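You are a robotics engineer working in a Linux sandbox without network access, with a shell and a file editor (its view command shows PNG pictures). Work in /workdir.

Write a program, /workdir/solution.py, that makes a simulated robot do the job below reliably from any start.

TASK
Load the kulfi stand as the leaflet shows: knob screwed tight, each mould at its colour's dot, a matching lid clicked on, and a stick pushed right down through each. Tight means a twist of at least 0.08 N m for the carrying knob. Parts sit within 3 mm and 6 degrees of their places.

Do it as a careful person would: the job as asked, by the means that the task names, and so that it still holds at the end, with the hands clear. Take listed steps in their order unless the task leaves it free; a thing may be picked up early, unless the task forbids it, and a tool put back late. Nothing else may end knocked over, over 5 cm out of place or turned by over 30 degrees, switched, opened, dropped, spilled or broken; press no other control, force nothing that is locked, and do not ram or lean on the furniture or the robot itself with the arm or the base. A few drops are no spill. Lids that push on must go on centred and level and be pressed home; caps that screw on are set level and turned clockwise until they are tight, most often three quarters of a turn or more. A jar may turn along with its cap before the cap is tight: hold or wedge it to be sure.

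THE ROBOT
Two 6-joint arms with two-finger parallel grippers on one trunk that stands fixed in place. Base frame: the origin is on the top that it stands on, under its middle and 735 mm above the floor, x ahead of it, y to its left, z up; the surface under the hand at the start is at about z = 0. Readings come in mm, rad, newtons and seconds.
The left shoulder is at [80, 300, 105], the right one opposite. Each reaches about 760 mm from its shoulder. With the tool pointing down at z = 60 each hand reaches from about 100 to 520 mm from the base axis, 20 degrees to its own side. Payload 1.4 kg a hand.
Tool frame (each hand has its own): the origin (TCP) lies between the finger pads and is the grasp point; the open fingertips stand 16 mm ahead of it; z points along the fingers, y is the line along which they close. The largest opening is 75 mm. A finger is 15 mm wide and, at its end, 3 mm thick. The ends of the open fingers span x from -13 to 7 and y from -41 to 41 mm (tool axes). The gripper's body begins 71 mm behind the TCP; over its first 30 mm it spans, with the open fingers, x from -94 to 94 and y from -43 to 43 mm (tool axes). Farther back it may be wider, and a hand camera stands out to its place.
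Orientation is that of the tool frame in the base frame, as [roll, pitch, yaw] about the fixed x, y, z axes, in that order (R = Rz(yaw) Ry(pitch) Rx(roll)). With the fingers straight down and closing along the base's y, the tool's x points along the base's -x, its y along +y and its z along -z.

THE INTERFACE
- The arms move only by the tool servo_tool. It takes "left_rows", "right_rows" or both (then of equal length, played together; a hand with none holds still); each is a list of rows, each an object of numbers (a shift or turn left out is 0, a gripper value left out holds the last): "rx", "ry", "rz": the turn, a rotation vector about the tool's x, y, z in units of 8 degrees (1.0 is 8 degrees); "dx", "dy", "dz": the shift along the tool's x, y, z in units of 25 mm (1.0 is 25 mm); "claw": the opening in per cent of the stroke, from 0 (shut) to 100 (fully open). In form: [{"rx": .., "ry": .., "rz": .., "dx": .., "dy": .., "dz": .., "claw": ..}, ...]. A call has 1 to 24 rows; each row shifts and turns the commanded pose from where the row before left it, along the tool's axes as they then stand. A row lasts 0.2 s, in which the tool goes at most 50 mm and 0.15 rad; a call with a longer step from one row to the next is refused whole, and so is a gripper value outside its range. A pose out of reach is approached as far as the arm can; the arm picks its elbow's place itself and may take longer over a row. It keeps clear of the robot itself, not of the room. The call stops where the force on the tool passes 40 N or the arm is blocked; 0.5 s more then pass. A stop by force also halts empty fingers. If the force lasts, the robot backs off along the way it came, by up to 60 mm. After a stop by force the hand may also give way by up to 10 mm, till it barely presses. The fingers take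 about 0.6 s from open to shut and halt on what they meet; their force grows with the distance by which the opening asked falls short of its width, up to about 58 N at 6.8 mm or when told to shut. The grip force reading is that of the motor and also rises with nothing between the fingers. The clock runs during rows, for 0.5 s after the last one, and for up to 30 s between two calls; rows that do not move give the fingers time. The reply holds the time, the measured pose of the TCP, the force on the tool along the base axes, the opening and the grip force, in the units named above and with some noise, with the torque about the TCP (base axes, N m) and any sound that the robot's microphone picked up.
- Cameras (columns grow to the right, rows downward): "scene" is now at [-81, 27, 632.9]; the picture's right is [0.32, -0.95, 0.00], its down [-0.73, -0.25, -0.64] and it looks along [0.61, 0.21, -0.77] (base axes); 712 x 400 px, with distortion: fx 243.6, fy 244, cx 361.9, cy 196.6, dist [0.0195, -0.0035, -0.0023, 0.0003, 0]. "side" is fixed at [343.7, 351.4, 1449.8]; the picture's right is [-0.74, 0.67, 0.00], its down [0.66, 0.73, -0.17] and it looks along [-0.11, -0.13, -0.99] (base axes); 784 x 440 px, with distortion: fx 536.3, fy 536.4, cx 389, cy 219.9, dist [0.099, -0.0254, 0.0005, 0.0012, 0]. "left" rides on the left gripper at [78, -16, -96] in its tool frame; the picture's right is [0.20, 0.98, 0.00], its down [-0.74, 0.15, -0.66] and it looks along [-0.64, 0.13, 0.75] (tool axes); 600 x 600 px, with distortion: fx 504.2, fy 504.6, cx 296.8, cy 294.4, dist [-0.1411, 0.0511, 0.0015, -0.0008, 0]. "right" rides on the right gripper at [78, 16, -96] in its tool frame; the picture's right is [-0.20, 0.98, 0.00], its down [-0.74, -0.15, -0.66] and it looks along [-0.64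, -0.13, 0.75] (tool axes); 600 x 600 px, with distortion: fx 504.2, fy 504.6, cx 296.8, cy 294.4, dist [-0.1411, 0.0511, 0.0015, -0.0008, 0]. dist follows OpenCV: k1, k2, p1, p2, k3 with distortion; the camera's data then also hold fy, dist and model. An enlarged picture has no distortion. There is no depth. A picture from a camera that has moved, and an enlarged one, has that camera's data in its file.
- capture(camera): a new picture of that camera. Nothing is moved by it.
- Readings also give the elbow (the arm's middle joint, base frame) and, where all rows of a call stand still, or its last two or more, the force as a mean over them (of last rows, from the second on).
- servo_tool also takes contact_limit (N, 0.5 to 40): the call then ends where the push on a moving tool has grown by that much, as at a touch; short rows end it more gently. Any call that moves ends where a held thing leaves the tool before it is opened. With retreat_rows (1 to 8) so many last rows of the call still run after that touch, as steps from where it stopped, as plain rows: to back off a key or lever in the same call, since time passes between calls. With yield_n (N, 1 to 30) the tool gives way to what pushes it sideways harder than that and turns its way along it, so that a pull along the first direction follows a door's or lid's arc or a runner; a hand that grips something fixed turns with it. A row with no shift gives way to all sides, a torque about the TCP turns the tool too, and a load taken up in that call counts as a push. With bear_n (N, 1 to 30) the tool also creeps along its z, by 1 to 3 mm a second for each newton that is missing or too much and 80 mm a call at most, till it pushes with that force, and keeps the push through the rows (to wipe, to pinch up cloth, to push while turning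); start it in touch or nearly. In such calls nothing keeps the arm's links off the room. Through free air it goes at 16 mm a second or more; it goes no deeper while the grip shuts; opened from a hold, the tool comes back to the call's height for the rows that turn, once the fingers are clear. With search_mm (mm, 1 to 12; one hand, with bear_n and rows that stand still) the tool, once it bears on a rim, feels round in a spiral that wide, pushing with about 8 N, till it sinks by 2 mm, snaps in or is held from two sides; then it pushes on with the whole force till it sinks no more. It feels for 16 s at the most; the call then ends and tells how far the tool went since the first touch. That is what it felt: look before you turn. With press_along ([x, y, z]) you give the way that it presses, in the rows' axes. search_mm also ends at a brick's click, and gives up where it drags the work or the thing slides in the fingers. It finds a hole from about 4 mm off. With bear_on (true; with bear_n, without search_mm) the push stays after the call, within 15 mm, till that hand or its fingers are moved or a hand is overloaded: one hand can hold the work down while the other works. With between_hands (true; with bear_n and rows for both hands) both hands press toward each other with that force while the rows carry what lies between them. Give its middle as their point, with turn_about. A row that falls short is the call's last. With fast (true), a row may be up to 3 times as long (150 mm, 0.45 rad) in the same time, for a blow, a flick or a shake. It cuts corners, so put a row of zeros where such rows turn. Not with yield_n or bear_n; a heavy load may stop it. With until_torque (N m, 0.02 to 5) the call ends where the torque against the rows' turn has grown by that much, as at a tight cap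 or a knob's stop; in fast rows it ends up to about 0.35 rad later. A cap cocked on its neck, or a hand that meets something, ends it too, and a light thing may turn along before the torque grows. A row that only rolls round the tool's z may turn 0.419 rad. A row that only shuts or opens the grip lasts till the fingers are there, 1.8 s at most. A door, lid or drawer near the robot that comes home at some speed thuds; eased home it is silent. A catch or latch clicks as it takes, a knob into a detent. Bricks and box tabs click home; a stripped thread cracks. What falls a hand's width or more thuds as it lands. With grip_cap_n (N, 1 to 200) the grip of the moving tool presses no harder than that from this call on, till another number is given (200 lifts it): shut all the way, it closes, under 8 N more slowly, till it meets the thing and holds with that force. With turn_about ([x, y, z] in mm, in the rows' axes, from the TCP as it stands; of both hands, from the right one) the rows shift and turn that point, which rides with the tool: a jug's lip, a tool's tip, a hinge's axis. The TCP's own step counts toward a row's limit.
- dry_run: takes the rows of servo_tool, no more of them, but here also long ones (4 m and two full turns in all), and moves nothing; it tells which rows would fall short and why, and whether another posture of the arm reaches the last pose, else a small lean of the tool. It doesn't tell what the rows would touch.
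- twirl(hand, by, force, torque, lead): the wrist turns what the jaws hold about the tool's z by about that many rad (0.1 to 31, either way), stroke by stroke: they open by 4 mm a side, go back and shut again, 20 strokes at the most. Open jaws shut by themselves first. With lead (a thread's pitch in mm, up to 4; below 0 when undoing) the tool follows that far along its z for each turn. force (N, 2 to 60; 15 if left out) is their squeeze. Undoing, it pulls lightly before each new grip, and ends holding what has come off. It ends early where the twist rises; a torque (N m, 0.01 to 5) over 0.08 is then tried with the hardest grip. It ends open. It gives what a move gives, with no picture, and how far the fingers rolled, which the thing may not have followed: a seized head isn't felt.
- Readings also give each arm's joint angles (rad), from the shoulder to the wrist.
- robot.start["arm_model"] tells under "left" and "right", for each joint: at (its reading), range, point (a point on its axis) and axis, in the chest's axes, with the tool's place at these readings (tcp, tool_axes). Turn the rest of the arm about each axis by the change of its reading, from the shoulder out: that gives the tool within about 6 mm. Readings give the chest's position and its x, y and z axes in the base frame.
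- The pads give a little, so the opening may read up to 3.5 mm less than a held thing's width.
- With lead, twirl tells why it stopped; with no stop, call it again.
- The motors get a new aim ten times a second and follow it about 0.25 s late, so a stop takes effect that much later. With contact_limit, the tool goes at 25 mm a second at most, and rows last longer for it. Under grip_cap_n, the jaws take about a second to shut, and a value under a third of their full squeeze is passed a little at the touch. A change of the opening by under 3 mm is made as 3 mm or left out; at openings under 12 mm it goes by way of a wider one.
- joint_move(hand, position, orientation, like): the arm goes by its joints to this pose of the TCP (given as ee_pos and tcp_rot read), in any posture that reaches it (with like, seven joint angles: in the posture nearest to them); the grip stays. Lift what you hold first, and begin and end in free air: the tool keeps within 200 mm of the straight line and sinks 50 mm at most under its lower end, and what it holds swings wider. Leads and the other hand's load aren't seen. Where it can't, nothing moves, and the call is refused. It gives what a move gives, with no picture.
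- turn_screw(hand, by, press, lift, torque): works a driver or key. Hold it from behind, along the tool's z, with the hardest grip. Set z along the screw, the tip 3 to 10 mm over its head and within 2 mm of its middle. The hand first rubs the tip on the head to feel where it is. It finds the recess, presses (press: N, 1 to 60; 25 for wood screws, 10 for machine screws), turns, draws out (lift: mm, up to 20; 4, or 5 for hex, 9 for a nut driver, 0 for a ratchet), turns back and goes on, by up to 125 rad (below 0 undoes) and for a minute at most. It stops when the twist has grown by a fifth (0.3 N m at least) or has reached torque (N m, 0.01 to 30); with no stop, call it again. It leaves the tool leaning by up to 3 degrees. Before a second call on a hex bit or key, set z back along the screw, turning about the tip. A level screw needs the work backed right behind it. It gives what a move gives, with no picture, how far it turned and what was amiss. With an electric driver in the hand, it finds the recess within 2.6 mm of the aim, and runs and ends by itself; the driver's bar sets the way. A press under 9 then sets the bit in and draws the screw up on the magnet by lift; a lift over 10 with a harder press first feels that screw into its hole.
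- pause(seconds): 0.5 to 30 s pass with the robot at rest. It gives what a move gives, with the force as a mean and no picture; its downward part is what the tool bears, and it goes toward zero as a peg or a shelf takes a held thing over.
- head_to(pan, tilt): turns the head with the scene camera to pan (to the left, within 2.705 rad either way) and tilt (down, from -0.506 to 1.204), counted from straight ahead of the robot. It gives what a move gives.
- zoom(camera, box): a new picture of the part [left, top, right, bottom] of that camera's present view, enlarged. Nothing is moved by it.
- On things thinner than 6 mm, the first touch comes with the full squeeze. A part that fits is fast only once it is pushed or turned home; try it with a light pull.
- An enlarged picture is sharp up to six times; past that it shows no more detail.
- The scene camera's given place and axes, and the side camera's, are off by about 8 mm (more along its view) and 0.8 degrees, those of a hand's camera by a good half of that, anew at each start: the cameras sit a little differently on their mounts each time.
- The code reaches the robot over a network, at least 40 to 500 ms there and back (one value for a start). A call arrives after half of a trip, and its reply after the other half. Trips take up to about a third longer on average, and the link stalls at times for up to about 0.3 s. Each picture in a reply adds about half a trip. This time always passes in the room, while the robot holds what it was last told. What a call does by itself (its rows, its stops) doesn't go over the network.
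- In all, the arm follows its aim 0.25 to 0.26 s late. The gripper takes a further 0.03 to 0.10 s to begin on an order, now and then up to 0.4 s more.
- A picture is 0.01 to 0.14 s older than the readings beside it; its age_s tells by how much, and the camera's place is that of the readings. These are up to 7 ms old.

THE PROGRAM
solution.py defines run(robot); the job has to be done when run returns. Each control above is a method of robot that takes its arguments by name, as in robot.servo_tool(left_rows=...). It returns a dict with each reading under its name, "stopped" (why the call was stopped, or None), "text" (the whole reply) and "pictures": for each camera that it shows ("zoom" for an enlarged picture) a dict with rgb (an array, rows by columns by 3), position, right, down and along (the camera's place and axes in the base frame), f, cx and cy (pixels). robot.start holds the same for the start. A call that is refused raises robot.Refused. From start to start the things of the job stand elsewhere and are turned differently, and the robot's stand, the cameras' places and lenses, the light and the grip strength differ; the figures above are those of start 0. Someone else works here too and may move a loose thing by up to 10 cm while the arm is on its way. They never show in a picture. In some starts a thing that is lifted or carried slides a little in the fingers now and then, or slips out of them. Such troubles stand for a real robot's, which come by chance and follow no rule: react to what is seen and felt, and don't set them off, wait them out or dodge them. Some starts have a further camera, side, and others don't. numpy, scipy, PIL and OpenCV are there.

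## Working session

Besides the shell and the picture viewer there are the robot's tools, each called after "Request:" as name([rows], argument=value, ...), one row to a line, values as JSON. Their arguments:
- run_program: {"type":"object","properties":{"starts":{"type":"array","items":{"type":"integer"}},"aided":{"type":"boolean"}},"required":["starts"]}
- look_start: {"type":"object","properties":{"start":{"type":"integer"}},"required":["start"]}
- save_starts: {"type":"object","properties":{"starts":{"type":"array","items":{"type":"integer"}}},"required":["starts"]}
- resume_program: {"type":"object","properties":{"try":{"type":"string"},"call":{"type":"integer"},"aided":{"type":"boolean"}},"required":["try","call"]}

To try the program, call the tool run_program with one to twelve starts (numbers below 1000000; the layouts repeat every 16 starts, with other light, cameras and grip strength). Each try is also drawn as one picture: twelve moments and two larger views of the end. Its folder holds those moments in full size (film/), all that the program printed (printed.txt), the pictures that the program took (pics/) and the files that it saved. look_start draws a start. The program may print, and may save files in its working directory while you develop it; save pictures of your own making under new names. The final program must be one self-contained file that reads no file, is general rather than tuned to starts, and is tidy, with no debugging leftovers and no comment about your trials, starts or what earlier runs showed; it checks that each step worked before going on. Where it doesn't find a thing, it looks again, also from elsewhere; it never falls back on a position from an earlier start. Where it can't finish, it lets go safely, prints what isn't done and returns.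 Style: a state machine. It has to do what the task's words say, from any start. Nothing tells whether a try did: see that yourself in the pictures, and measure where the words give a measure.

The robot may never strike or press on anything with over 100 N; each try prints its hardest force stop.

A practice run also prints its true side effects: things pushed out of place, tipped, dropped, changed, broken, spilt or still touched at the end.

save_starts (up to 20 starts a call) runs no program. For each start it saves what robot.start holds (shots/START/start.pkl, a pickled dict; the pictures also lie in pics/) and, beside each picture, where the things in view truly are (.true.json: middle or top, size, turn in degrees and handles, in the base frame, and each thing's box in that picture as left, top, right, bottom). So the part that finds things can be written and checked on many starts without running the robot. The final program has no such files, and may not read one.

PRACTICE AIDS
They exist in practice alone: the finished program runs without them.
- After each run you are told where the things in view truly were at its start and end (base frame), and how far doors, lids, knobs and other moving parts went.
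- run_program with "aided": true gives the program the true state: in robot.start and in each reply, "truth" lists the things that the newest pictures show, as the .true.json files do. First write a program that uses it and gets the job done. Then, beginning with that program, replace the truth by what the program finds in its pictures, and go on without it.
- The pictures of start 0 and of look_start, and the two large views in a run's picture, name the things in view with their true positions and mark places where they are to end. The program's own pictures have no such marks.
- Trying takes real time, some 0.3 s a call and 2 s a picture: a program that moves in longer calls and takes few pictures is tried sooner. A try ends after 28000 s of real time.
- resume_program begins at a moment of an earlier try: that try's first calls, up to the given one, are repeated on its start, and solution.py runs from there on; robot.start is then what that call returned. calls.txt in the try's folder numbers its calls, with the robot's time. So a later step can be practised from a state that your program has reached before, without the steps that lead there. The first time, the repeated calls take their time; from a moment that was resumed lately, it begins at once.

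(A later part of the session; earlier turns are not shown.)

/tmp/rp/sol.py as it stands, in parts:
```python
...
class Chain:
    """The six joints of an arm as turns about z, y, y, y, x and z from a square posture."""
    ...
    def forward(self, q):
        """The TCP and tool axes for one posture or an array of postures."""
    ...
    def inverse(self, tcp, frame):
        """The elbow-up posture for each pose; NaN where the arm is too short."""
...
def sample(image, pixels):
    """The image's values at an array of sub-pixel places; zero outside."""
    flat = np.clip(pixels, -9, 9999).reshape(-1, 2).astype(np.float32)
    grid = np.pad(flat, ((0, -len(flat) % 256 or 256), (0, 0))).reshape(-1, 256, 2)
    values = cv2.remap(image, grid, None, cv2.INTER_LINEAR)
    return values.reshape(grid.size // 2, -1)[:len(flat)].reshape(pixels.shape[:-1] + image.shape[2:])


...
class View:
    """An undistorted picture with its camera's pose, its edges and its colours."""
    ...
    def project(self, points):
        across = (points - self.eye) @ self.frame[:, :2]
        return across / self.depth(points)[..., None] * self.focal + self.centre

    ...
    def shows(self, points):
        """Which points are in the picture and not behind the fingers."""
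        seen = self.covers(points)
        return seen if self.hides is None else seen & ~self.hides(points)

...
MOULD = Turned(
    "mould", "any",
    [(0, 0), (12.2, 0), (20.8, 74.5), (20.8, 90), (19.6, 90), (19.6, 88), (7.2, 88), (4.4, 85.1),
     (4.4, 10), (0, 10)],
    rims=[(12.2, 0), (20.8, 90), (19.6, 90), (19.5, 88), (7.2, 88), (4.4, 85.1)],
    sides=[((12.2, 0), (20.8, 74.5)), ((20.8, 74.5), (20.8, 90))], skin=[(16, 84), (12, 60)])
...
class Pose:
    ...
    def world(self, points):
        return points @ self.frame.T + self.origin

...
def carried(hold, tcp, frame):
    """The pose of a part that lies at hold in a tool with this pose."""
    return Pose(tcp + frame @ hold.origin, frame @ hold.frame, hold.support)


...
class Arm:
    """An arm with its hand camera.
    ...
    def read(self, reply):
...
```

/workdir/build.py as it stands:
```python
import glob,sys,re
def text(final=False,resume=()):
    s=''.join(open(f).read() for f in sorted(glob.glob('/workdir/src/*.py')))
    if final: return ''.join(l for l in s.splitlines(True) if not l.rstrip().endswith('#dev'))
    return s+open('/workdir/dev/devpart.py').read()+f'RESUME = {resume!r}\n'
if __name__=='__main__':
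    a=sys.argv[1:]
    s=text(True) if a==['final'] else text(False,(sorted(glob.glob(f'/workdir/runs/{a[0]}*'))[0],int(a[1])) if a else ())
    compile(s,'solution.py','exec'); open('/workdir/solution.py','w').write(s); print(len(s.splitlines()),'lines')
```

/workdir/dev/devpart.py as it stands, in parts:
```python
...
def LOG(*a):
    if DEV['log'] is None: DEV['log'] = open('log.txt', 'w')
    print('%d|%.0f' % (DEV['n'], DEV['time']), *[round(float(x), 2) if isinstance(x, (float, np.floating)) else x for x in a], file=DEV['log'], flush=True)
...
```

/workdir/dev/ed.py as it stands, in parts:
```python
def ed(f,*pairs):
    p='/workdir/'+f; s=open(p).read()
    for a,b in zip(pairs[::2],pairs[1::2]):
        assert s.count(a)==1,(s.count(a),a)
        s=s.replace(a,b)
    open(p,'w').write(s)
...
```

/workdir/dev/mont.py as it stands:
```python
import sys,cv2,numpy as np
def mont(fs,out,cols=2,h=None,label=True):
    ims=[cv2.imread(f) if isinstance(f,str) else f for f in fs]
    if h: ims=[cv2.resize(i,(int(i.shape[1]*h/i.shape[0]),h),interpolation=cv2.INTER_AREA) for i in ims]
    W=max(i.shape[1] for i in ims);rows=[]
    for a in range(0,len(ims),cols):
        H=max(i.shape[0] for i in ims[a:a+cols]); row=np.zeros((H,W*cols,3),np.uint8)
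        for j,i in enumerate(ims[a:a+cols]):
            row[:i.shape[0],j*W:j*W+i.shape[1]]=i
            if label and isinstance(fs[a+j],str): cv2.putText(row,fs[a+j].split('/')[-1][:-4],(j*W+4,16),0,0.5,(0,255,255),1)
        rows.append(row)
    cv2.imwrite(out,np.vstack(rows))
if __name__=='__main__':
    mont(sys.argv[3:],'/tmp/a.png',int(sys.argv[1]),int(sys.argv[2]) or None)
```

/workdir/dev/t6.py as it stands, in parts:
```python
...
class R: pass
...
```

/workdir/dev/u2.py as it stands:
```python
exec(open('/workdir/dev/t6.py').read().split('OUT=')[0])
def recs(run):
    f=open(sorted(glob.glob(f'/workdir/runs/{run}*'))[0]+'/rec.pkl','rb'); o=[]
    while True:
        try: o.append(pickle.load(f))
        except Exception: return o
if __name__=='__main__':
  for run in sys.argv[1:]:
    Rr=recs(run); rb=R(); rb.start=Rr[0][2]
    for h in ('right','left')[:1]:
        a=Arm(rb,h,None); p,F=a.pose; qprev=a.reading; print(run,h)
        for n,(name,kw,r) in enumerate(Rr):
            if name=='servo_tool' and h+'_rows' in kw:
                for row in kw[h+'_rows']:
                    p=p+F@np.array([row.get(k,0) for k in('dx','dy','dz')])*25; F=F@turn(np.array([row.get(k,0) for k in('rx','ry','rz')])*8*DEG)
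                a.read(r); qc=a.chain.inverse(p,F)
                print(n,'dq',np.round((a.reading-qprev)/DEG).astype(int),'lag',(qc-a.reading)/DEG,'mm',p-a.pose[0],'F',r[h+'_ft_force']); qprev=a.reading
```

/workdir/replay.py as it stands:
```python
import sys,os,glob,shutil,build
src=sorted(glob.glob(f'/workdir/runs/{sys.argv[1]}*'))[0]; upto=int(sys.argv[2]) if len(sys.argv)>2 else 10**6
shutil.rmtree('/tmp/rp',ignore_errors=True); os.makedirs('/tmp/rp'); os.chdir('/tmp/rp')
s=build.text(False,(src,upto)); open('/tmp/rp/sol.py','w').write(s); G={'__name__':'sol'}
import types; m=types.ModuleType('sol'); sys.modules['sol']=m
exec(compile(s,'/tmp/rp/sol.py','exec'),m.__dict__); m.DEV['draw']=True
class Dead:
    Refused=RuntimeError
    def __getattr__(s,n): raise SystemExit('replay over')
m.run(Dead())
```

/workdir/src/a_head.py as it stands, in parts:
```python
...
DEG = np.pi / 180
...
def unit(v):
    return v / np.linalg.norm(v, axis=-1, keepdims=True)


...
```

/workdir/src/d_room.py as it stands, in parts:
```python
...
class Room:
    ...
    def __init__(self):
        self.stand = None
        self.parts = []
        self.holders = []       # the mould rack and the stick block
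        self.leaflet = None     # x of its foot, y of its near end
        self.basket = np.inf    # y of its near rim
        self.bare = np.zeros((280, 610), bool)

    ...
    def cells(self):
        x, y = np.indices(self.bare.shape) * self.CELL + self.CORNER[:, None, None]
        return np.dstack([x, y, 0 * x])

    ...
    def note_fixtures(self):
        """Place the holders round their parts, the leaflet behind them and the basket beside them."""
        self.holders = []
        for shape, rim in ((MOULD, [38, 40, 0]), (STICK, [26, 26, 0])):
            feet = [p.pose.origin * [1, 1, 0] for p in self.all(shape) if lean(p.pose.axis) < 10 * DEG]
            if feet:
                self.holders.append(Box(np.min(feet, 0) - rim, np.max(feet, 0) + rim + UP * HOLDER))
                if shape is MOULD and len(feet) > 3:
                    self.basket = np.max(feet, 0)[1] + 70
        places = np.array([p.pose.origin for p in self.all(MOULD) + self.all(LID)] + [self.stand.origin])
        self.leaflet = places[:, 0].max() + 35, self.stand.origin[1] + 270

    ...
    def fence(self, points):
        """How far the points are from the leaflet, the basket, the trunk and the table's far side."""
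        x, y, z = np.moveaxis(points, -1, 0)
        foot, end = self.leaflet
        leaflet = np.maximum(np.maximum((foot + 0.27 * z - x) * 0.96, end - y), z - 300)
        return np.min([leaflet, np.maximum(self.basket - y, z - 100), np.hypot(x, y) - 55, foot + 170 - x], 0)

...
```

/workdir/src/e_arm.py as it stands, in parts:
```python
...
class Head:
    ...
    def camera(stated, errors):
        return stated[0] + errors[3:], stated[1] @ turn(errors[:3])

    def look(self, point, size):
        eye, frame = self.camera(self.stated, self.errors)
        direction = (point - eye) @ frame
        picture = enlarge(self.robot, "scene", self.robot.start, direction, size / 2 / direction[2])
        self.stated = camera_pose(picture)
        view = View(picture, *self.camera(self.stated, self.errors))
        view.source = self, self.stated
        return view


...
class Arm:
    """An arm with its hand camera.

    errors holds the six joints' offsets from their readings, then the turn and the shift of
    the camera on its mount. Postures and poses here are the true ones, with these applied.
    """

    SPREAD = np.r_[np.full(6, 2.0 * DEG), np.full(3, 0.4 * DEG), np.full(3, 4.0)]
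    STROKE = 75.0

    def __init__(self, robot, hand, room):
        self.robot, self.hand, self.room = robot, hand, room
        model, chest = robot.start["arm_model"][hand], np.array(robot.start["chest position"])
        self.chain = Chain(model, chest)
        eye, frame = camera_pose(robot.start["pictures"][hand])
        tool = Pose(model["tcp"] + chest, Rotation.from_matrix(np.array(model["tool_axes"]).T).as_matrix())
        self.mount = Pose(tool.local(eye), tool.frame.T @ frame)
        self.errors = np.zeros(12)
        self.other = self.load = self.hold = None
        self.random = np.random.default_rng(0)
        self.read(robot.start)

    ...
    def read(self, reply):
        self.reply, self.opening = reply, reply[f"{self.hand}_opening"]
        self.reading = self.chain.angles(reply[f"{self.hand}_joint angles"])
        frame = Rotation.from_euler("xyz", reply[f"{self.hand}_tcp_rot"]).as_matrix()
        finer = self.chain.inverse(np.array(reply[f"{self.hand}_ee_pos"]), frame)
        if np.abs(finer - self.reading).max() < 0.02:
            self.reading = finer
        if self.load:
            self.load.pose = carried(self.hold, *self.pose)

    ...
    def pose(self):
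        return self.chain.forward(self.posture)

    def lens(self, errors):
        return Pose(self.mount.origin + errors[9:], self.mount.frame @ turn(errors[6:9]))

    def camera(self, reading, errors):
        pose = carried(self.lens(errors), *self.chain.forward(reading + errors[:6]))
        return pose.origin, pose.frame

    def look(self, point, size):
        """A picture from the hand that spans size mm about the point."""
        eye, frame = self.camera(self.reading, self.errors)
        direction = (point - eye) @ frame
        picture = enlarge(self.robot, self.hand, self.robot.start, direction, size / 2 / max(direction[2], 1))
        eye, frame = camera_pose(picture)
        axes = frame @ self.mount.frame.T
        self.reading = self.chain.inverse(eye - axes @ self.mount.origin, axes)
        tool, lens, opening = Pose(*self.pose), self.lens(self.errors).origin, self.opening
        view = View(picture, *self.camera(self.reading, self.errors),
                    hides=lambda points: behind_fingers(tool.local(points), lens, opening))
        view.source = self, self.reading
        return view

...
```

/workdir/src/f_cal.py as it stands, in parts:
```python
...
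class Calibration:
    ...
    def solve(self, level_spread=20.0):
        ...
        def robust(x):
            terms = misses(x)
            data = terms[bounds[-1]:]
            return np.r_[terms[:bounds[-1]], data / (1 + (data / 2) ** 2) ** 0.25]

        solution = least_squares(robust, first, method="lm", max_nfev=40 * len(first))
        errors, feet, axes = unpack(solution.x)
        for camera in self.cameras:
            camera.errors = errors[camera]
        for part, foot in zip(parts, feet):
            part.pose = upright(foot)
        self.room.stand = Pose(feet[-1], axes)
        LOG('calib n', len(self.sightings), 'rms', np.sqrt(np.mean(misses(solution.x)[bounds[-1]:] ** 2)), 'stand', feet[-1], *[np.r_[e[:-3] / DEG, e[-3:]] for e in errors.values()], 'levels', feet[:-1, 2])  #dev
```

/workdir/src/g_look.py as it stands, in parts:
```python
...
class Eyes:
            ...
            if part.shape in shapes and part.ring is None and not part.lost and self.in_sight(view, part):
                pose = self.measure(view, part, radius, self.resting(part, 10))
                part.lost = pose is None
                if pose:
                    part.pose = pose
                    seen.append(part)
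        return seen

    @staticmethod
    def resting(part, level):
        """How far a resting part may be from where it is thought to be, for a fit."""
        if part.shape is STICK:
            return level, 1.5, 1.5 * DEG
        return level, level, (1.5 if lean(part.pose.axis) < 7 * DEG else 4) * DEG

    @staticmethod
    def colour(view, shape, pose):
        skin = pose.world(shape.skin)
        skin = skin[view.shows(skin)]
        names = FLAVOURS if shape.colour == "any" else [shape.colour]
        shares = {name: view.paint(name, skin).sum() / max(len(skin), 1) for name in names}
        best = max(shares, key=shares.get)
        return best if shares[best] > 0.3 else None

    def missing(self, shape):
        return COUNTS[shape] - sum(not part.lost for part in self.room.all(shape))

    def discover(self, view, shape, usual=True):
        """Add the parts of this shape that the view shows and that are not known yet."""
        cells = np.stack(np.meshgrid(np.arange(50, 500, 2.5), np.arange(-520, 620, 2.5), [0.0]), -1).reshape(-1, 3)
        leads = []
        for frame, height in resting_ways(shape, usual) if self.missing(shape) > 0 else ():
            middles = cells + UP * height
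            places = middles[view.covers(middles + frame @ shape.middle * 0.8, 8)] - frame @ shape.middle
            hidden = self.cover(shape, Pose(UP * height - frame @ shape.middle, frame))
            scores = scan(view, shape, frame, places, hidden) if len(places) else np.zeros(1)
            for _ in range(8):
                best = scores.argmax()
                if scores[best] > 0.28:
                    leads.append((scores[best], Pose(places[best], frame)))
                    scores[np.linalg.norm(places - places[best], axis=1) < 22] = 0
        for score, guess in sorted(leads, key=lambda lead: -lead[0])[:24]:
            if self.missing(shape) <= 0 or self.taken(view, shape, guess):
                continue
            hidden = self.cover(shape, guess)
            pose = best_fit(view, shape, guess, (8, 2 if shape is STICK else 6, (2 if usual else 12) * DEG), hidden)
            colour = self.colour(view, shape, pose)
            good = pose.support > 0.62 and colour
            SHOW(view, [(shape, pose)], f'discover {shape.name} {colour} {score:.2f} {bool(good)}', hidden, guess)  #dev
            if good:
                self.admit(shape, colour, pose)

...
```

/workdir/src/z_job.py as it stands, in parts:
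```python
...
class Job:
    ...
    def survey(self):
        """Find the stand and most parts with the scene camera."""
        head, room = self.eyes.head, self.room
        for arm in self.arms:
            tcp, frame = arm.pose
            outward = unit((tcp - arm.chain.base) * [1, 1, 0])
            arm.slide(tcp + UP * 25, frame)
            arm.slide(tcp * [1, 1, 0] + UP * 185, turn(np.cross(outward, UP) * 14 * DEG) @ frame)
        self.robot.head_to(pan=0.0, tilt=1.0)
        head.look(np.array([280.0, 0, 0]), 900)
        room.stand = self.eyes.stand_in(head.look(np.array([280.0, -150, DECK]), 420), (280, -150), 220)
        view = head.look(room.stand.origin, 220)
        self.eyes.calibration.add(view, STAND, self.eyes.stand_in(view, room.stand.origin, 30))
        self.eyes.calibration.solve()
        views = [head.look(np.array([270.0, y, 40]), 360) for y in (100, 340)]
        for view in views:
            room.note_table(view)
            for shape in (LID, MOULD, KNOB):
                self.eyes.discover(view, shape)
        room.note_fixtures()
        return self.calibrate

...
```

```bash
cd /workdir && python3 - <<'E'
import sys; sys.path.insert(0,'/workdir/dev')
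from ed import *
ed('src/e_arm.py','''    errors holds the six joints' offsets from their readings, then the turn and the shift of
    the camera on its mount. Postures and poses here are the true ones, with these applied.''','''    errors holds the six joints' offsets from their readings, the turn and the shift of the
    camera on its mount, and the shift of the arm's foot. Postures and poses here are the
    true ones, with these applied.''',
'SPREAD = np.r_[np.full(6, 2.0 * DEG), np.full(3, 0.4 * DEG), np.full(3, 4.0)]','SPREAD = np.r_[np.array([0.7, 0.7, 1, 2.5, 2, 2, 0.4, 0.4, 0.4]) * DEG, 3, 3, 5, 11, 1.5, 1.5]',
'self.chain = Chain(model, chest)','self.stated, self.chain = Chain(model, chest), Chain(model, chest)',
'self.errors = np.zeros(12)','self.errors = np.zeros(15)',
'finer = self.chain.inverse(','finer = self.stated.inverse(',
'errors[9:], self','errors[9:12], self',
'''        pose = carried(self.lens(errors), *self.chain.forward(reading + errors[:6]))
        return pose.origin, pose.frame
''','''        pose = carried(self.lens(errors), *self.stated.forward(reading + errors[:6]))
        return pose.origin + errors[12:], pose.frame

    def correct(self, errors):
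        self.errors, self.chain.base = errors, self.stated.base + errors[12:]
''','self.reading = self.chain.inverse(eye','self.reading = self.stated.inverse(eye',
'''    def look(self, point, size):
        eye, frame = self.camera(self.stated''','''    def correct(self, errors):
        self.errors = errors

    def look(self, point, size):
        eye, frame = self.camera(self.stated''')
ed('src/f_cal.py','camera.errors = errors[camera]','camera.correct(errors[camera])',"*[np.r_[e[:-3] / DEG, e[-3:]] for e in errors.values()], 'levels', feet[:-1, 2])","*[np.r_[e[:9] / DEG, e[9:]].round(1) if len(e) > 6 else '' for e in errors.values()], 'levels', feet[:-1, 2].round(1))")
ed('src/g_look.py','''        leads = []
''','''        cells, leads = cells[self.room.fence(cells) > -5], []
''','''            good = pose.support > 0.62 and colour
''','''            good = pose.support > 0.62 and colour and self.vivid(view, shape, pose, colour)
''','''    def missing(self''','''    @staticmethod
    def vivid(view, shape, pose, colour):
        """Whether the part's side has a stronger colour than wood and print of the same hue."""
        if shape is not MOULD:
            return True
        side = pose.world(shape.skin[6:])
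        side = side[view.shows(side)]
        level = {"orange": 0.66, "pink": 0.36, "green": 0.36}[colour]
        LOG('vivid', colour, np.median(sample(view.saturation, view.project(side))) if len(side) else None)  #dev
        return len(side) > 2 and np.median(sample(view.saturation, view.project(side))) > level

    def missing(self''')
ed('src/d_room.py','''        self.leaflet = None     # x of its foot, y of its near end''','''        self.leaflet = np.inf, 0.0      # x of its foot, y of its near end''',
'''self.leaflet = places[:, 0].max() + 35,''','''self.leaflet = max(places[:, 0].max() + 35, self.stand.origin[0] + 118),''',' + [self.stand.origin])',' + [np.zeros(3)])')
ed('src/z_job.py','''        views = [head''','''        room.note_fixtures()
        views = [head''')
E
python3 build.py; for s in 1 7 12; do python3 replay.py 009_start$s 2>/dev/null; grep -E "calib|vivid|discover.*True" /tmp/rp/log.txt | cut -c1-260 | awk '/calib/{c=$0;next}{print}END{print c}'; done
```

```text
1561 lines
10|7 see discover lid orange 0.59 True sup 0.88 [382.03 333.9    2.8 ] lean 0.99 d [-3.07 -1.22  2.8 ]
10|7 see discover lid orange 0.57 True sup 0.85 [185.86 243.55   6.47] lean 0.78 d [-1.72 -1.54  6.47]
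10|7 see discover lid pink 0.55 True sup 0.86 [295.06 329.82  12.78] lean 0.28 d [ 0.02 -0.2   0.78]
10|7 see discover lid green 0.55 True sup 0.86 [379.13 246.76   4.16] lean 0.72 d [-3.46 -0.81  4.16]
10|7 see discover lid pink 0.52 True sup 0.89 [200.61 331.4   13.2 ] lean 0.25 d [ 0.58 -1.13  1.2 ]
10|7 see discover knob black 0.35 True sup 0.87 [373.88 -27.47  12.75] lean 0.18 d [-1.16  0.06  0.75]
10|7 vivid green 0.61
10|7 see discover mould green 0.62 True sup 0.79 [297.87 498.41  12.52] lean 1.11 d [ 0.7  -0.78  0.51]
10|7 vivid orange 0.85
10|7 see discover mould orange 0.59 True sup 0.85 [223.25 422.89   9.1 ] lean 0.98 d [ 1.09  1.08 -2.9 ]
10|7 vivid pink 0.65
10|7 see discover mould pink 0.55 True sup 0.81 [374.28 499.77  10.5 ] lean 0.83 d [-0.23  0.2  -1.5 ]
10|7 vivid pink 0.66
10|7 see discover mould pink 0.51 True sup 0.69 [297.87 419.89  12.58] lean 0.46 d [ 0.02 -0.01  0.58]
30|49 calib n 10 rms 0.72 stand [ 282.54 -143.04   64.  ] [ -0.8   0.3  -0.   -3.3   1.1   0.   -0.   -0.1   0.1  -4.8  -1.7   5.7 -13.5  -0.9   0. ] [-0.2 -0.2  0.3  3.5 -1.4  0.9 -0.1 -0.2 -0.4  0.1  3.3 -1.9 12.5  0.9 -0.6]  levels []
10|7 see discover lid orange 0.56 True sup 0.93 [366.94 288.17  12.67] lean 0.55 d [-0.62  0.61  0.66]
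10|7 see discover lid pink 0.56 True sup 0.82 [211.53 292.55   5.48] lean 1.11 d [-3.59 -2.57  5.47]
10|7 see discover lid pink 0.56 True sup 0.85 [282.31 297.61   4.57] lean 1.16 d [-2.83 -2.51  4.57]
10|7 see discover lid green 0.51 True sup 0.84 [291.35 205.86   4.89] lean 0.98 d [-3.78 -1.73  4.89]
10|7 see discover lid green 0.51 True sup 0.89 [372.4  205.56   4.14] lean 1.1 d [-2.76 -2.01  4.14]
10|7 vivid pink 0.65
10|7 see discover mould pink 0.54 True sup 0.84 [288.2  377.93  12.4 ] lean 0.67 d [0.78 0.95 0.39]
10|7 vivid green 0.56
10|7 see discover mould green 0.46 True sup 0.71 [367.   379.64   9.23] lean 0.92 d [ 1.76  0.33 -2.78]
10|7 see discover knob black 0.32 True sup 0.84 [380.72 -66.83  12.69] lean 0.37 d [-1.88  0.72  0.69]
10|7 vivid green 0.58
10|7 see discover mould green 0.65 True sup 0.78 [290.19 458.42  12.01] lean 1.08 d [-0.18 -0.82  0.  ]
10|7 vivid orange 0.82
10|7 see discover mould orange 0.56 True sup 0.81 [211.83 378.39  11.94] lean 1.16 d [-0.06 -0.93 -0.07]
10|7 STATE calibrate
10|8 see discover lid orange 0.62 True sup 0.88 [357.07 298.73   3.42] lean 1.39 d [-3.09 -1.41  3.42]
10|8 see discover lid pink 0.59 True sup 0.82 [203.15 287.79   5.44] lean 1.2 d [-1.98 -2.35  5.44]
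10|8 see discover lid orange 0.58 True sup 0.82 [207.38 180.2   12.67] lean 0.49 d [-0.19  0.17  0.67]
10|8 see discover lid pink 0.54 True sup 0.82 [283.65 287.82   4.96] lean 1.31 d [-1.51 -2.31  4.96]
10|8 see discover lid green 0.49 True sup 0.8 [283.36 201.53   4.85] lean 1.1 d [-1.79 -1.04  4.84]
10|8 see discover lid green 0.49 True sup 0.85 [363.99 201.73   4.09] lean 0.93 d [-3.62 -0.86  4.09]
10|8 vivid pink 0.65
10|8 see discover mould pink 0.61 True sup 0.77 [279.86 373.93  12.25] lean 0.34 d [-0.24 -0.82  0.25]
10|8 vivid green 0.61
10|8 see discover mould green 0.61 True sup 0.81 [357.27 374.76   9.21] lean 1.1 d [ 2.22  0.62 -2.8 ]
10|8 see discover knob black 0.33 True sup 0.84 [363.53 -71.88  12.32] lean 0.67 d [-1.64  0.72  0.32]
10|8 vivid green 0.63
10|8 see discover mould green 0.61 True sup 0.78 [280.19 452.93  12.53] lean 1.01 d [-0.05 -1.31  0.52]
10|8 vivid pink 0.64
10|8 see discover mould pink 0.56 True sup 0.8 [354.2  452.29  13.19] lean 0.92 d [-0.75 -1.99  1.18]
10|8 vivid orange 0.85
10|8 see discover mould orange 0.55 True sup 0.79 [206.69 374.4    9.62] lean 1.45 d [ 1.2   0.43 -2.4 ]
10|8 vivid orange 0.88
10|8 see discover mould orange 0.43 True sup 0.62 [203.34 452.84  13.33] lean 0.64 d [-1.41 -1.72  1.32]
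31|56 calib n 10 rms 0.58 stand [ 272.31 -191.64   64.  ] [-0.2  0.3  0.7  1.9  1.3 -0.2  0.   0.4  0.4 -8.   0.9  8.9 -5.9 -0.8  0. ] [-0.1 -0.4  0.7  3.4 -0.2  1.8 -0.5 -0.2 -0.3  1.5 -1.   1.   4.7  0.8 -1.2]  levels []
```

Request:
run_program(starts=[2], aided=true)

```text
start 2: the program ran to its end; ended at 85 s after 58 calls; force stops 0; side effects: none; picture: runs/010_start2/film.png
truly, at the start (base frame, mm): pista kulfi mould middle [262.0, 442.0, 57.0], turned -90.0 degrees; bamboo stick middle [208.0, -335.0, 70.0], turned -90.0 degrees; mango kulfi mould middle [188.0, 361.0, 57.0], turned -90.0 degrees; bamboo stick middle [278.0, -335.0, 70.0], turned -90.0 degrees; rose kulfi mould middle [337.0, 442.0, 57.0], turned -90.0 degrees; bamboo stick middle [348.0, -335.0, 70.0], turned -90.0 degrees; pista kulfi mould middle [338.0, 362.0, 57.0], turned -90.0 degrees; bamboo stick middle [228.0, -385.0, 70.0], turned -90.0 degrees; mango kulfi mould middle [187.0, 441.0, 57.0], turned -90.0 degrees; bamboo stick middle [298.0, -385.0, 70.0], turned -90.0 degrees; rose kulfi mould middle [263.0, 362.0, 57.0], turned -90.0 degrees; bamboo stick middle [368.0, -385.0, 70.0], turned -90.0 degrees; carrying knob middle [373.0, -70.0, 29.0], turned -90.0 degrees; mould lid middle [264.0, 187.0, 21.0], turned -90.0 degrees; mould lid middle [342.0, 272.0, 21.0], turned -90.0 degrees; mould lid middle [184.0, 271.0, 21.0], turned -90.0 degrees
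truly, at the end (base frame, mm): pista kulfi mould middle [262.0, 442.0, 57.0], turned -90.0 degrees; bamboo stick middle [208.0, -335.0, 70.0], turned -90.0 degrees; mango kulfi mould middle [188.0, 361.0, 57.0], turned -90.0 degrees; bamboo stick middle [278.0, -335.0, 70.0], turned -90.0 degrees; rose kulfi mould middle [337.0, 442.0, 57.0], turned -90.0 degrees; bamboo stick middle [348.0, -335.0, 70.0], turned -90.0 degrees; pista kulfi mould middle [338.0, 362.0, 57.0], turned -90.0 degrees; bamboo stick middle [228.0, -385.0, 70.0], turned -90.0 degrees; mango kulfi mould middle [187.0, 441.0, 57.0], turned -90.0 degrees; bamboo stick middle [298.0, -385.0, 70.0], turned -90.0 degrees; rose kulfi mould middle [263.0, 362.0, 57.0], turned -90.0 degrees; bamboo stick middle [368.0, -385.0, 70.0], turned -90.0 degrees; carrying knob middle [373.0, -70.0, 29.0], turned -90.0 degrees; mould lid middle [264.0, 187.0, 21.0], turned -90.0 degrees; mould lid middle [342.0, 272.0, 21.0], turned -90.0 degrees; mould lid middle [184.0, 271.0, 21.0], turned -90.0 degrees
 line 1443, in knob
    self.fetch(knob)
    ~~~~~~~~~~^^^^^^
  File "solution.py", line 1433, in fetch
    self.hands.take(self.right, part)
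    ~~~~~~~~~~~~~~~^^^^^^^^^^^^^^^^^^
  File "solution.py", line 1256, in take
    hold, part.pose.frame = self.plan_grip(arm, part)
                            ~~~~~~~~~~~~~~^^^^^^^^^^^
  File "solution.py", line 1240, in plan_grip
    raise Trouble(f"the {arm.hand} hand cannot get at the {part}")
<run_path>.Trouble: the right hand cannot get at the knob
```

```bash
cd /workdir && grep -E "calib|part |plan_" runs/010_start2/log.txt | cut -c1-330 | tail -23; ls runs/010_start2/pics/*zoom.png | tail -16 | tr '\n' ' '; python3 dev/mont.py 3 420 $(ls runs/010_start2/pics/*zoom.png | tail -10 | head -3) $(ls runs/010_start2/pics/*zoom.png | tail -3)
```

```text
58|84 calib n 33 rms 0.65 stand [ 284.72 -186.53   64.  ] [-0.8  0.4  0.2 -0.3  4.3 -1.8  0.2  0.1  0.1  1.2  0.4  1.  -3.9 -0.3 -0.3] [ 0.4 -0.3 -0.2 -0.4  0.9  0.2 -0.2 -0.1 -0.1  0.7  0.2 -2.3 -0.1  0.4 -0.9]  levels [12.4 12.3 11.9 11.2 11.  12.1 12.  10.8 13.  12.3 12.6]
58|84 part orange lid [173.9  182.15  22.68] lean 0.56 err None
58|84 part pink lid [177.03 277.37  23.18] lean 0.73 err [-6.97  6.37  2.18]
58|84 part pink lid [262.85 266.76  21.41] lean 0.0 err None
58|84 part orange lid [339.46 280.79  20.24] lean 0.0 err [-2.54  8.79 -0.76]
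58|84 part green lid [262.47 193.25  21.26] lean 0.0 err [-1.53  6.25  0.26]
58|84 part green lid [341.16 195.75  20.92] lean 0.0 err None
58|84 part green mould [335.33 370.93  55.98] lean 0.0 err [-2.67  8.93 -1.02]
58|84 part pink mould [260.09 368.62  57.06] lean 0.0 err [-2.91  6.62  0.06]
58|84 part knob [374.57 -64.57  29.63] lean 0.0 err [1.57 5.43 0.63]
58|84 part green mould [257.96 449.7   56.99] lean 0.0 err [-4.04  7.7  -0.01]
58|84 part orange mould [184.38 368.84  57.3 ] lean 0.0 err [-3.62  7.84  0.3 ]
58|84 part pink mould [332.97 451.35  55.76] lean 0.0 err [-4.03  9.35 -1.24]
58|84 part orange mould [182.58 449.14  57.98] lean 0.0 err [-4.42  8.14  0.98]
58|84 part stick [483.08 -23.72  68.82] lean 0.39 err None
58|84 part stick [ 497.25 -124.52   69.94] lean 1.28 err None
58|84 part stick [ 303.52 -382.86   68.96] lean 0.37 err [ 5.52  2.14 -1.04]
58|84 part stick [ 351.94 -331.22   69.43] lean 0.36 err [ 3.94  3.78 -0.57]
58|84 part stick [ 373.41 -381.45   69.3 ] lean 0.38 err [ 5.41  3.55 -0.7 ]
58|84 part stick [ 232.84 -384.28   68.73] lean 0.42 err [ 4.84  0.72 -1.27]
58|84 plan_grip knob cost inf tilt 0.0
    hold, part.pose.frame = self.plan_grip(arm, part)
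  File "solution.py", line 1240, in plan_grip
runs/010_start2/pics/040_zoom.png runs/010_start2/pics/043_zoom.png runs/010_start2/pics/046_zoom.png runs/010_start2/pics/049_zoom.png runs/010_start2/pics/051_zoom.png runs/010_start2/pics/054_zoom.png runs/010_start2/pics/055_zoom.png runs/010_start2/pics/056_zoom.png runs/010_start2/pics/057_zoom.png runs/010_start2/pics/061_zoom.png runs/010_start2/pics/063_zoom.png runs/010_start2/pics/066_zoom.png runs/010_start2/pics/068_zoom.png runs/010_start2/pics/069_zoom.png runs/010_start2/pics/070_zoom.png runs/010_start2/pics/071_zoom.png 
```

View /tmp/a.png

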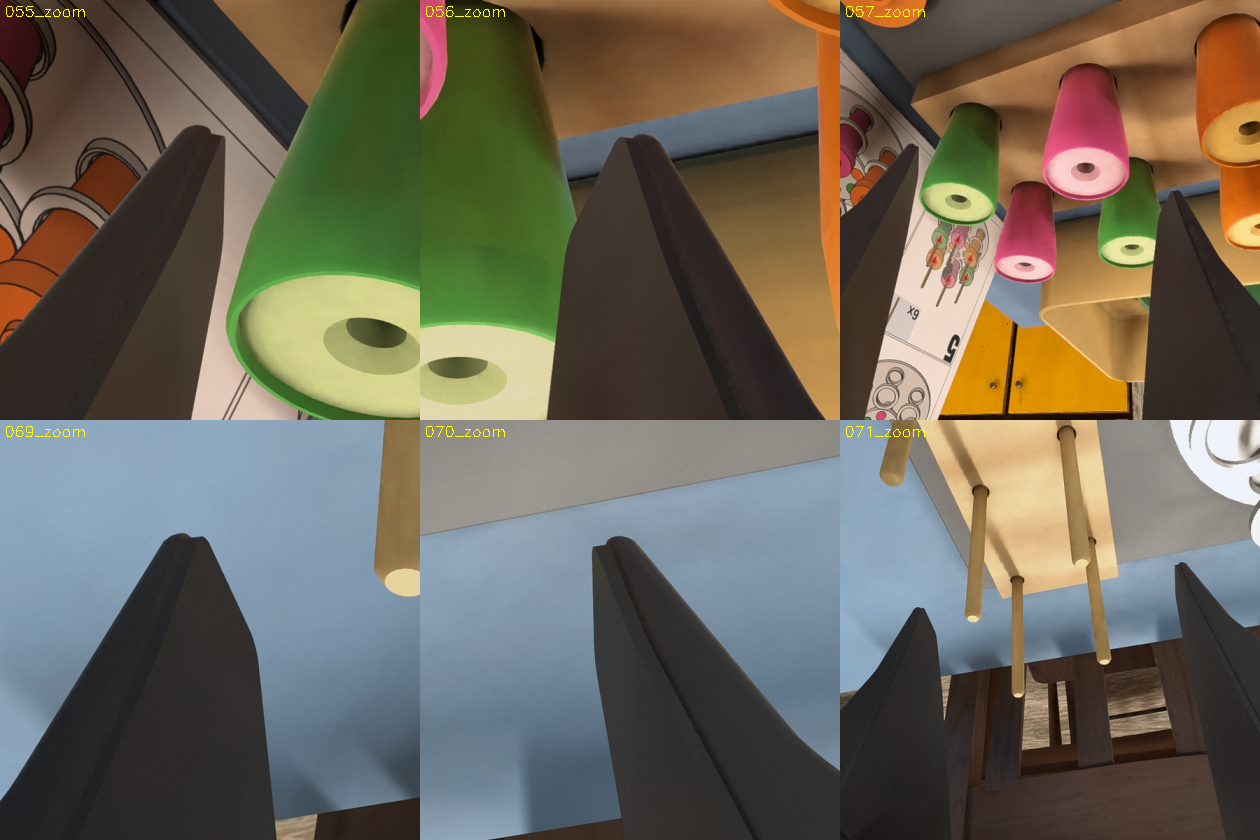

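```bash
cd /workdir && cat > dev/u4.py <<'E'
exec(open('/workdir/dev/u2.py').read().split("if __name__")[0])
Rr=recs('010'); rb=R(); rb.start=Rr[0][2]
E={'left':[-0.8,0.4,0.2,-0.3,4.3,-1.8,0.2,0.1,0.1,1.2,0.4,1.,-3.9,-.3,-.3],'right':[0.4,-0.3,-0.2,-0.4,0.9,0.2,-0.2,-0.1,-0.1,0.7,0.2,-2.3,-0.1,0.4,-0.9]}
ims=[]
for h,ns in (('left',(55,56)),('right',(69,70))):
    a=Arm(rb,h,None); e=np.array(E[h],float); e[:9]*=DEG; L=a.lens(e)
    for n,s in zip(ns,(-1,1)):
        j=json.load(open(f'/workdir/runs/010_start2/pics/{n:03d}_zoom.json')); j['rgb']=cv2.imread(f'/workdir/runs/010_start2/pics/{n:03d}_zoom.png')[...,::-1]
        v=View(j,L.origin,L.frame)
        x,z=np.meshgrid(np.arange(-22,14,.08),np.arange(24,-14,-.08)); P=np.dstack([x,0*x+s*37.45,z])
        im=sample(np.ascontiguousarray(j['rgb'][...,::-1]),v.project(P)); im=(255*(im/255.)**.5).astype(np.uint8)
        for g in range(-20,14,5): cv2.line(im,(int((g+22)/.08),0),(int((g+22)/.08),999),(0,255,255) if g else (0,0,255),1)
        for g in range(-10,24,5): cv2.line(im,(0,int((24-g)/.08)),(999,int((24-g)/.08)),(0,255,255) if g else (0,0,255),1)
        ims.append(im)
cv2.imwrite('/tmp/a.png',np.hstack(ims))
E
python3 dev/u4.py
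```

```text
(no output)
```

View /tmp/a.png

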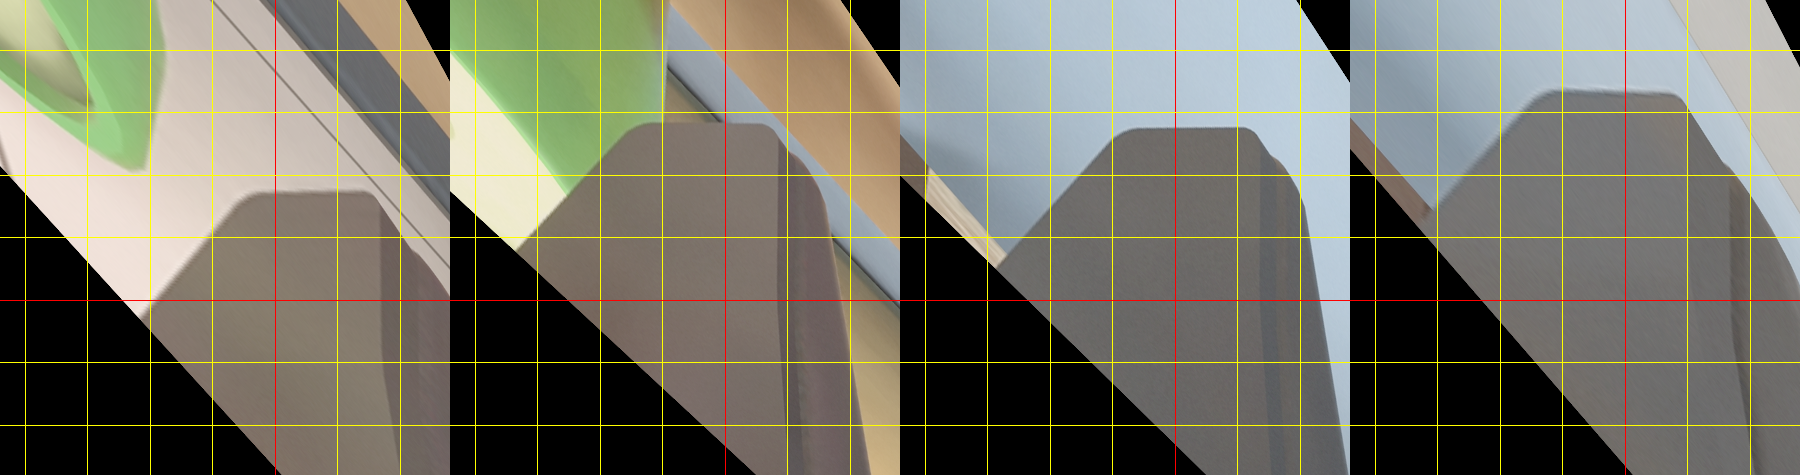

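```bash
cd /workdir && cat >> dev/u4.py <<'E'
obs={'left':[(-1,-2.2,8.7,8.4,8.7),(1,-7.2,14.2,4.4,14.1)],'right':[(-1,-4.2,13.8,6.8,13.8),(1,-6.4,16.8,5.2,16.5)]}
Ls={}
for h in obs:
    a=Arm(rb,h,None); e=np.array(E[h],float); e[:9]*=DEG; Ls[h]=a.lens(e)
def res(x):
    o=[]
    for i,h in enumerate(obs):
        eye=Ls[h].origin
        for s,xb,zb,xf,zf in obs[h]:
            for xx,zz,t in ((xb,zb,x[6]),(xf,zf,x[7])):
                u=unit(np.array([xx,s*37.45,zz])-eye); w=np.array([t,s*37.45,16])-(eye+x[3*i:3*i+3]); o+=list((w-u*(w@u))/0.1)
    return np.r_[o,x[:6]/2]
sol=least_squares(res,np.r_[np.zeros(6),-5,6]); print(sol.x,sol.fun[:-6].std()*.1)
ims=[]
for i,(h,ns) in enumerate((('left',(55,56)),('right',(69,70)))):
    for n,s in zip(ns,(-1,1)):
        j=json.load(open(f'/workdir/runs/010_start2/pics/{n:03d}_zoom.json')); j['rgb']=cv2.imread(f'/workdir/runs/010_start2/pics/{n:03d}_zoom.png')[...,::-1]
        v=View(j,Ls[h].origin+sol.x[3*i:3*i+3],Ls[h].frame)
        for plane in (0,):
            x,z=np.meshgrid(np.arange(-22,14,.08),np.arange(24,-14,-.08)); P=np.dstack([x,0*x+s*37.45,z])
            im=sample(np.ascontiguousarray(j['rgb'][...,::-1]),v.project(P)); im=(255*(im/255.)**.5).astype(np.uint8)
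            for g in range(-20,14,5): cv2.line(im,(int((g+22)/.08),0),(int((g+22)/.08),999),(0,255,255) if g else (0,0,255),1)
            for g in range(-10,24,5): cv2.line(im,(0,int((24-g)/.08)),(999,int((24-g)/.08)),(0,255,255) if g else (0,0,255),1)
            y,z=np.meshgrid(np.arange(-10,26,.08),np.arange(24,-14,-.08)); P=np.dstack([0*y+6,s*(37.45+y),z])
            im2=sample(np.ascontiguousarray(j['rgb'][...,::-1]),v.project(P)); im2=(255*(im2/255.)**.5).astype(np.uint8)
            for g in range(-10,26,5): cv2.line(im2,(int((g+10)/.08),0),(int((g+10)/.08),999),(0,255,255) if g else (0,0,255),1)
            for g in range(-10,24,5): cv2.line(im2,(0,int((24-g)/.08)),(999,int((24-g)/.08)),(0,255,255) if g else (0,0,255),1)
            ims.append(np.vstack([im[50:],im2[50:]]))
cv2.imwrite('/tmp/a.png',np.hstack(ims))
E
python3 dev/u4.py
```

```text
[ 0.39  0.82  3.39 -0.39  0.37  1.39 -5.2   5.97] 0.09025211514576781
```

View /tmp/a.png

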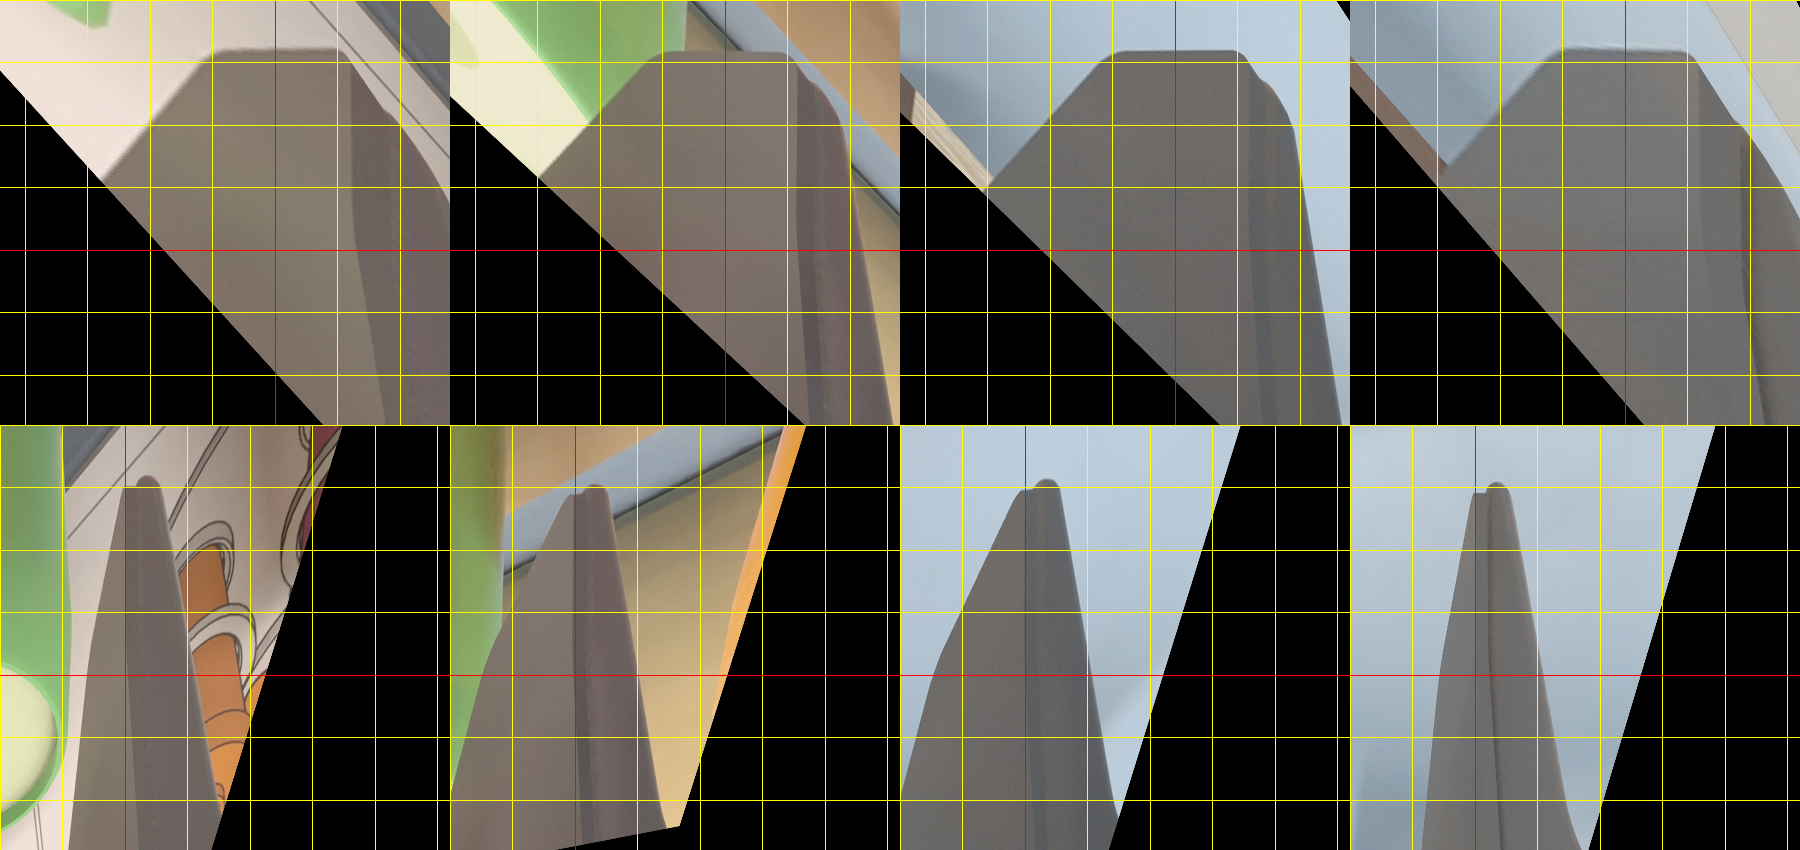

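```bash
cd /workdir && cat >> dev/u4.py <<'E'
ims=[]
for i,(h,n,s) in enumerate((('left',57,1),('right',71,-1))):
    for nn in (n,n-3):
        j=json.load(open(f'/workdir/runs/010_start2/pics/{nn:03d}_zoom.json')); j['rgb']=cv2.imread(f'/workdir/runs/010_start2/pics/{nn:03d}_zoom.png')[...,::-1]
        v=View(j,Ls[h].origin+sol.x[3*i:3*i+3],Ls[h].frame)
        if nn==n: continue
        x,z=np.meshgrid(np.arange(-110,30,.2),np.arange(24,-80,-.2)); P=np.dstack([x,0*x+s*37.45,z])
        im=sample(np.ascontiguousarray(j['rgb'][...,::-1]),v.project(P)); im=(255*(im/255.)**.5).astype(np.uint8)
        for g in range(-100,30,20): cv2.line(im,(int((g+110)/.2),0),(int((g+110)/.2),999),(0,255,255) if g else (0,0,255),1)
        for g in range(-80,24,20): cv2.line(im,(0,int((24-g)/.2)),(999,int((24-g)/.2)),(0,255,255) if g else (0,0,255),1)
        ims.append(im)
cv2.imwrite('/tmp/a.png',np.hstack(ims))
E
python3 dev/u4.py
```

```text
[ 0.39  0.82  3.39 -0.39  0.37  1.39 -5.2   5.97] 0.09025211514576781
```

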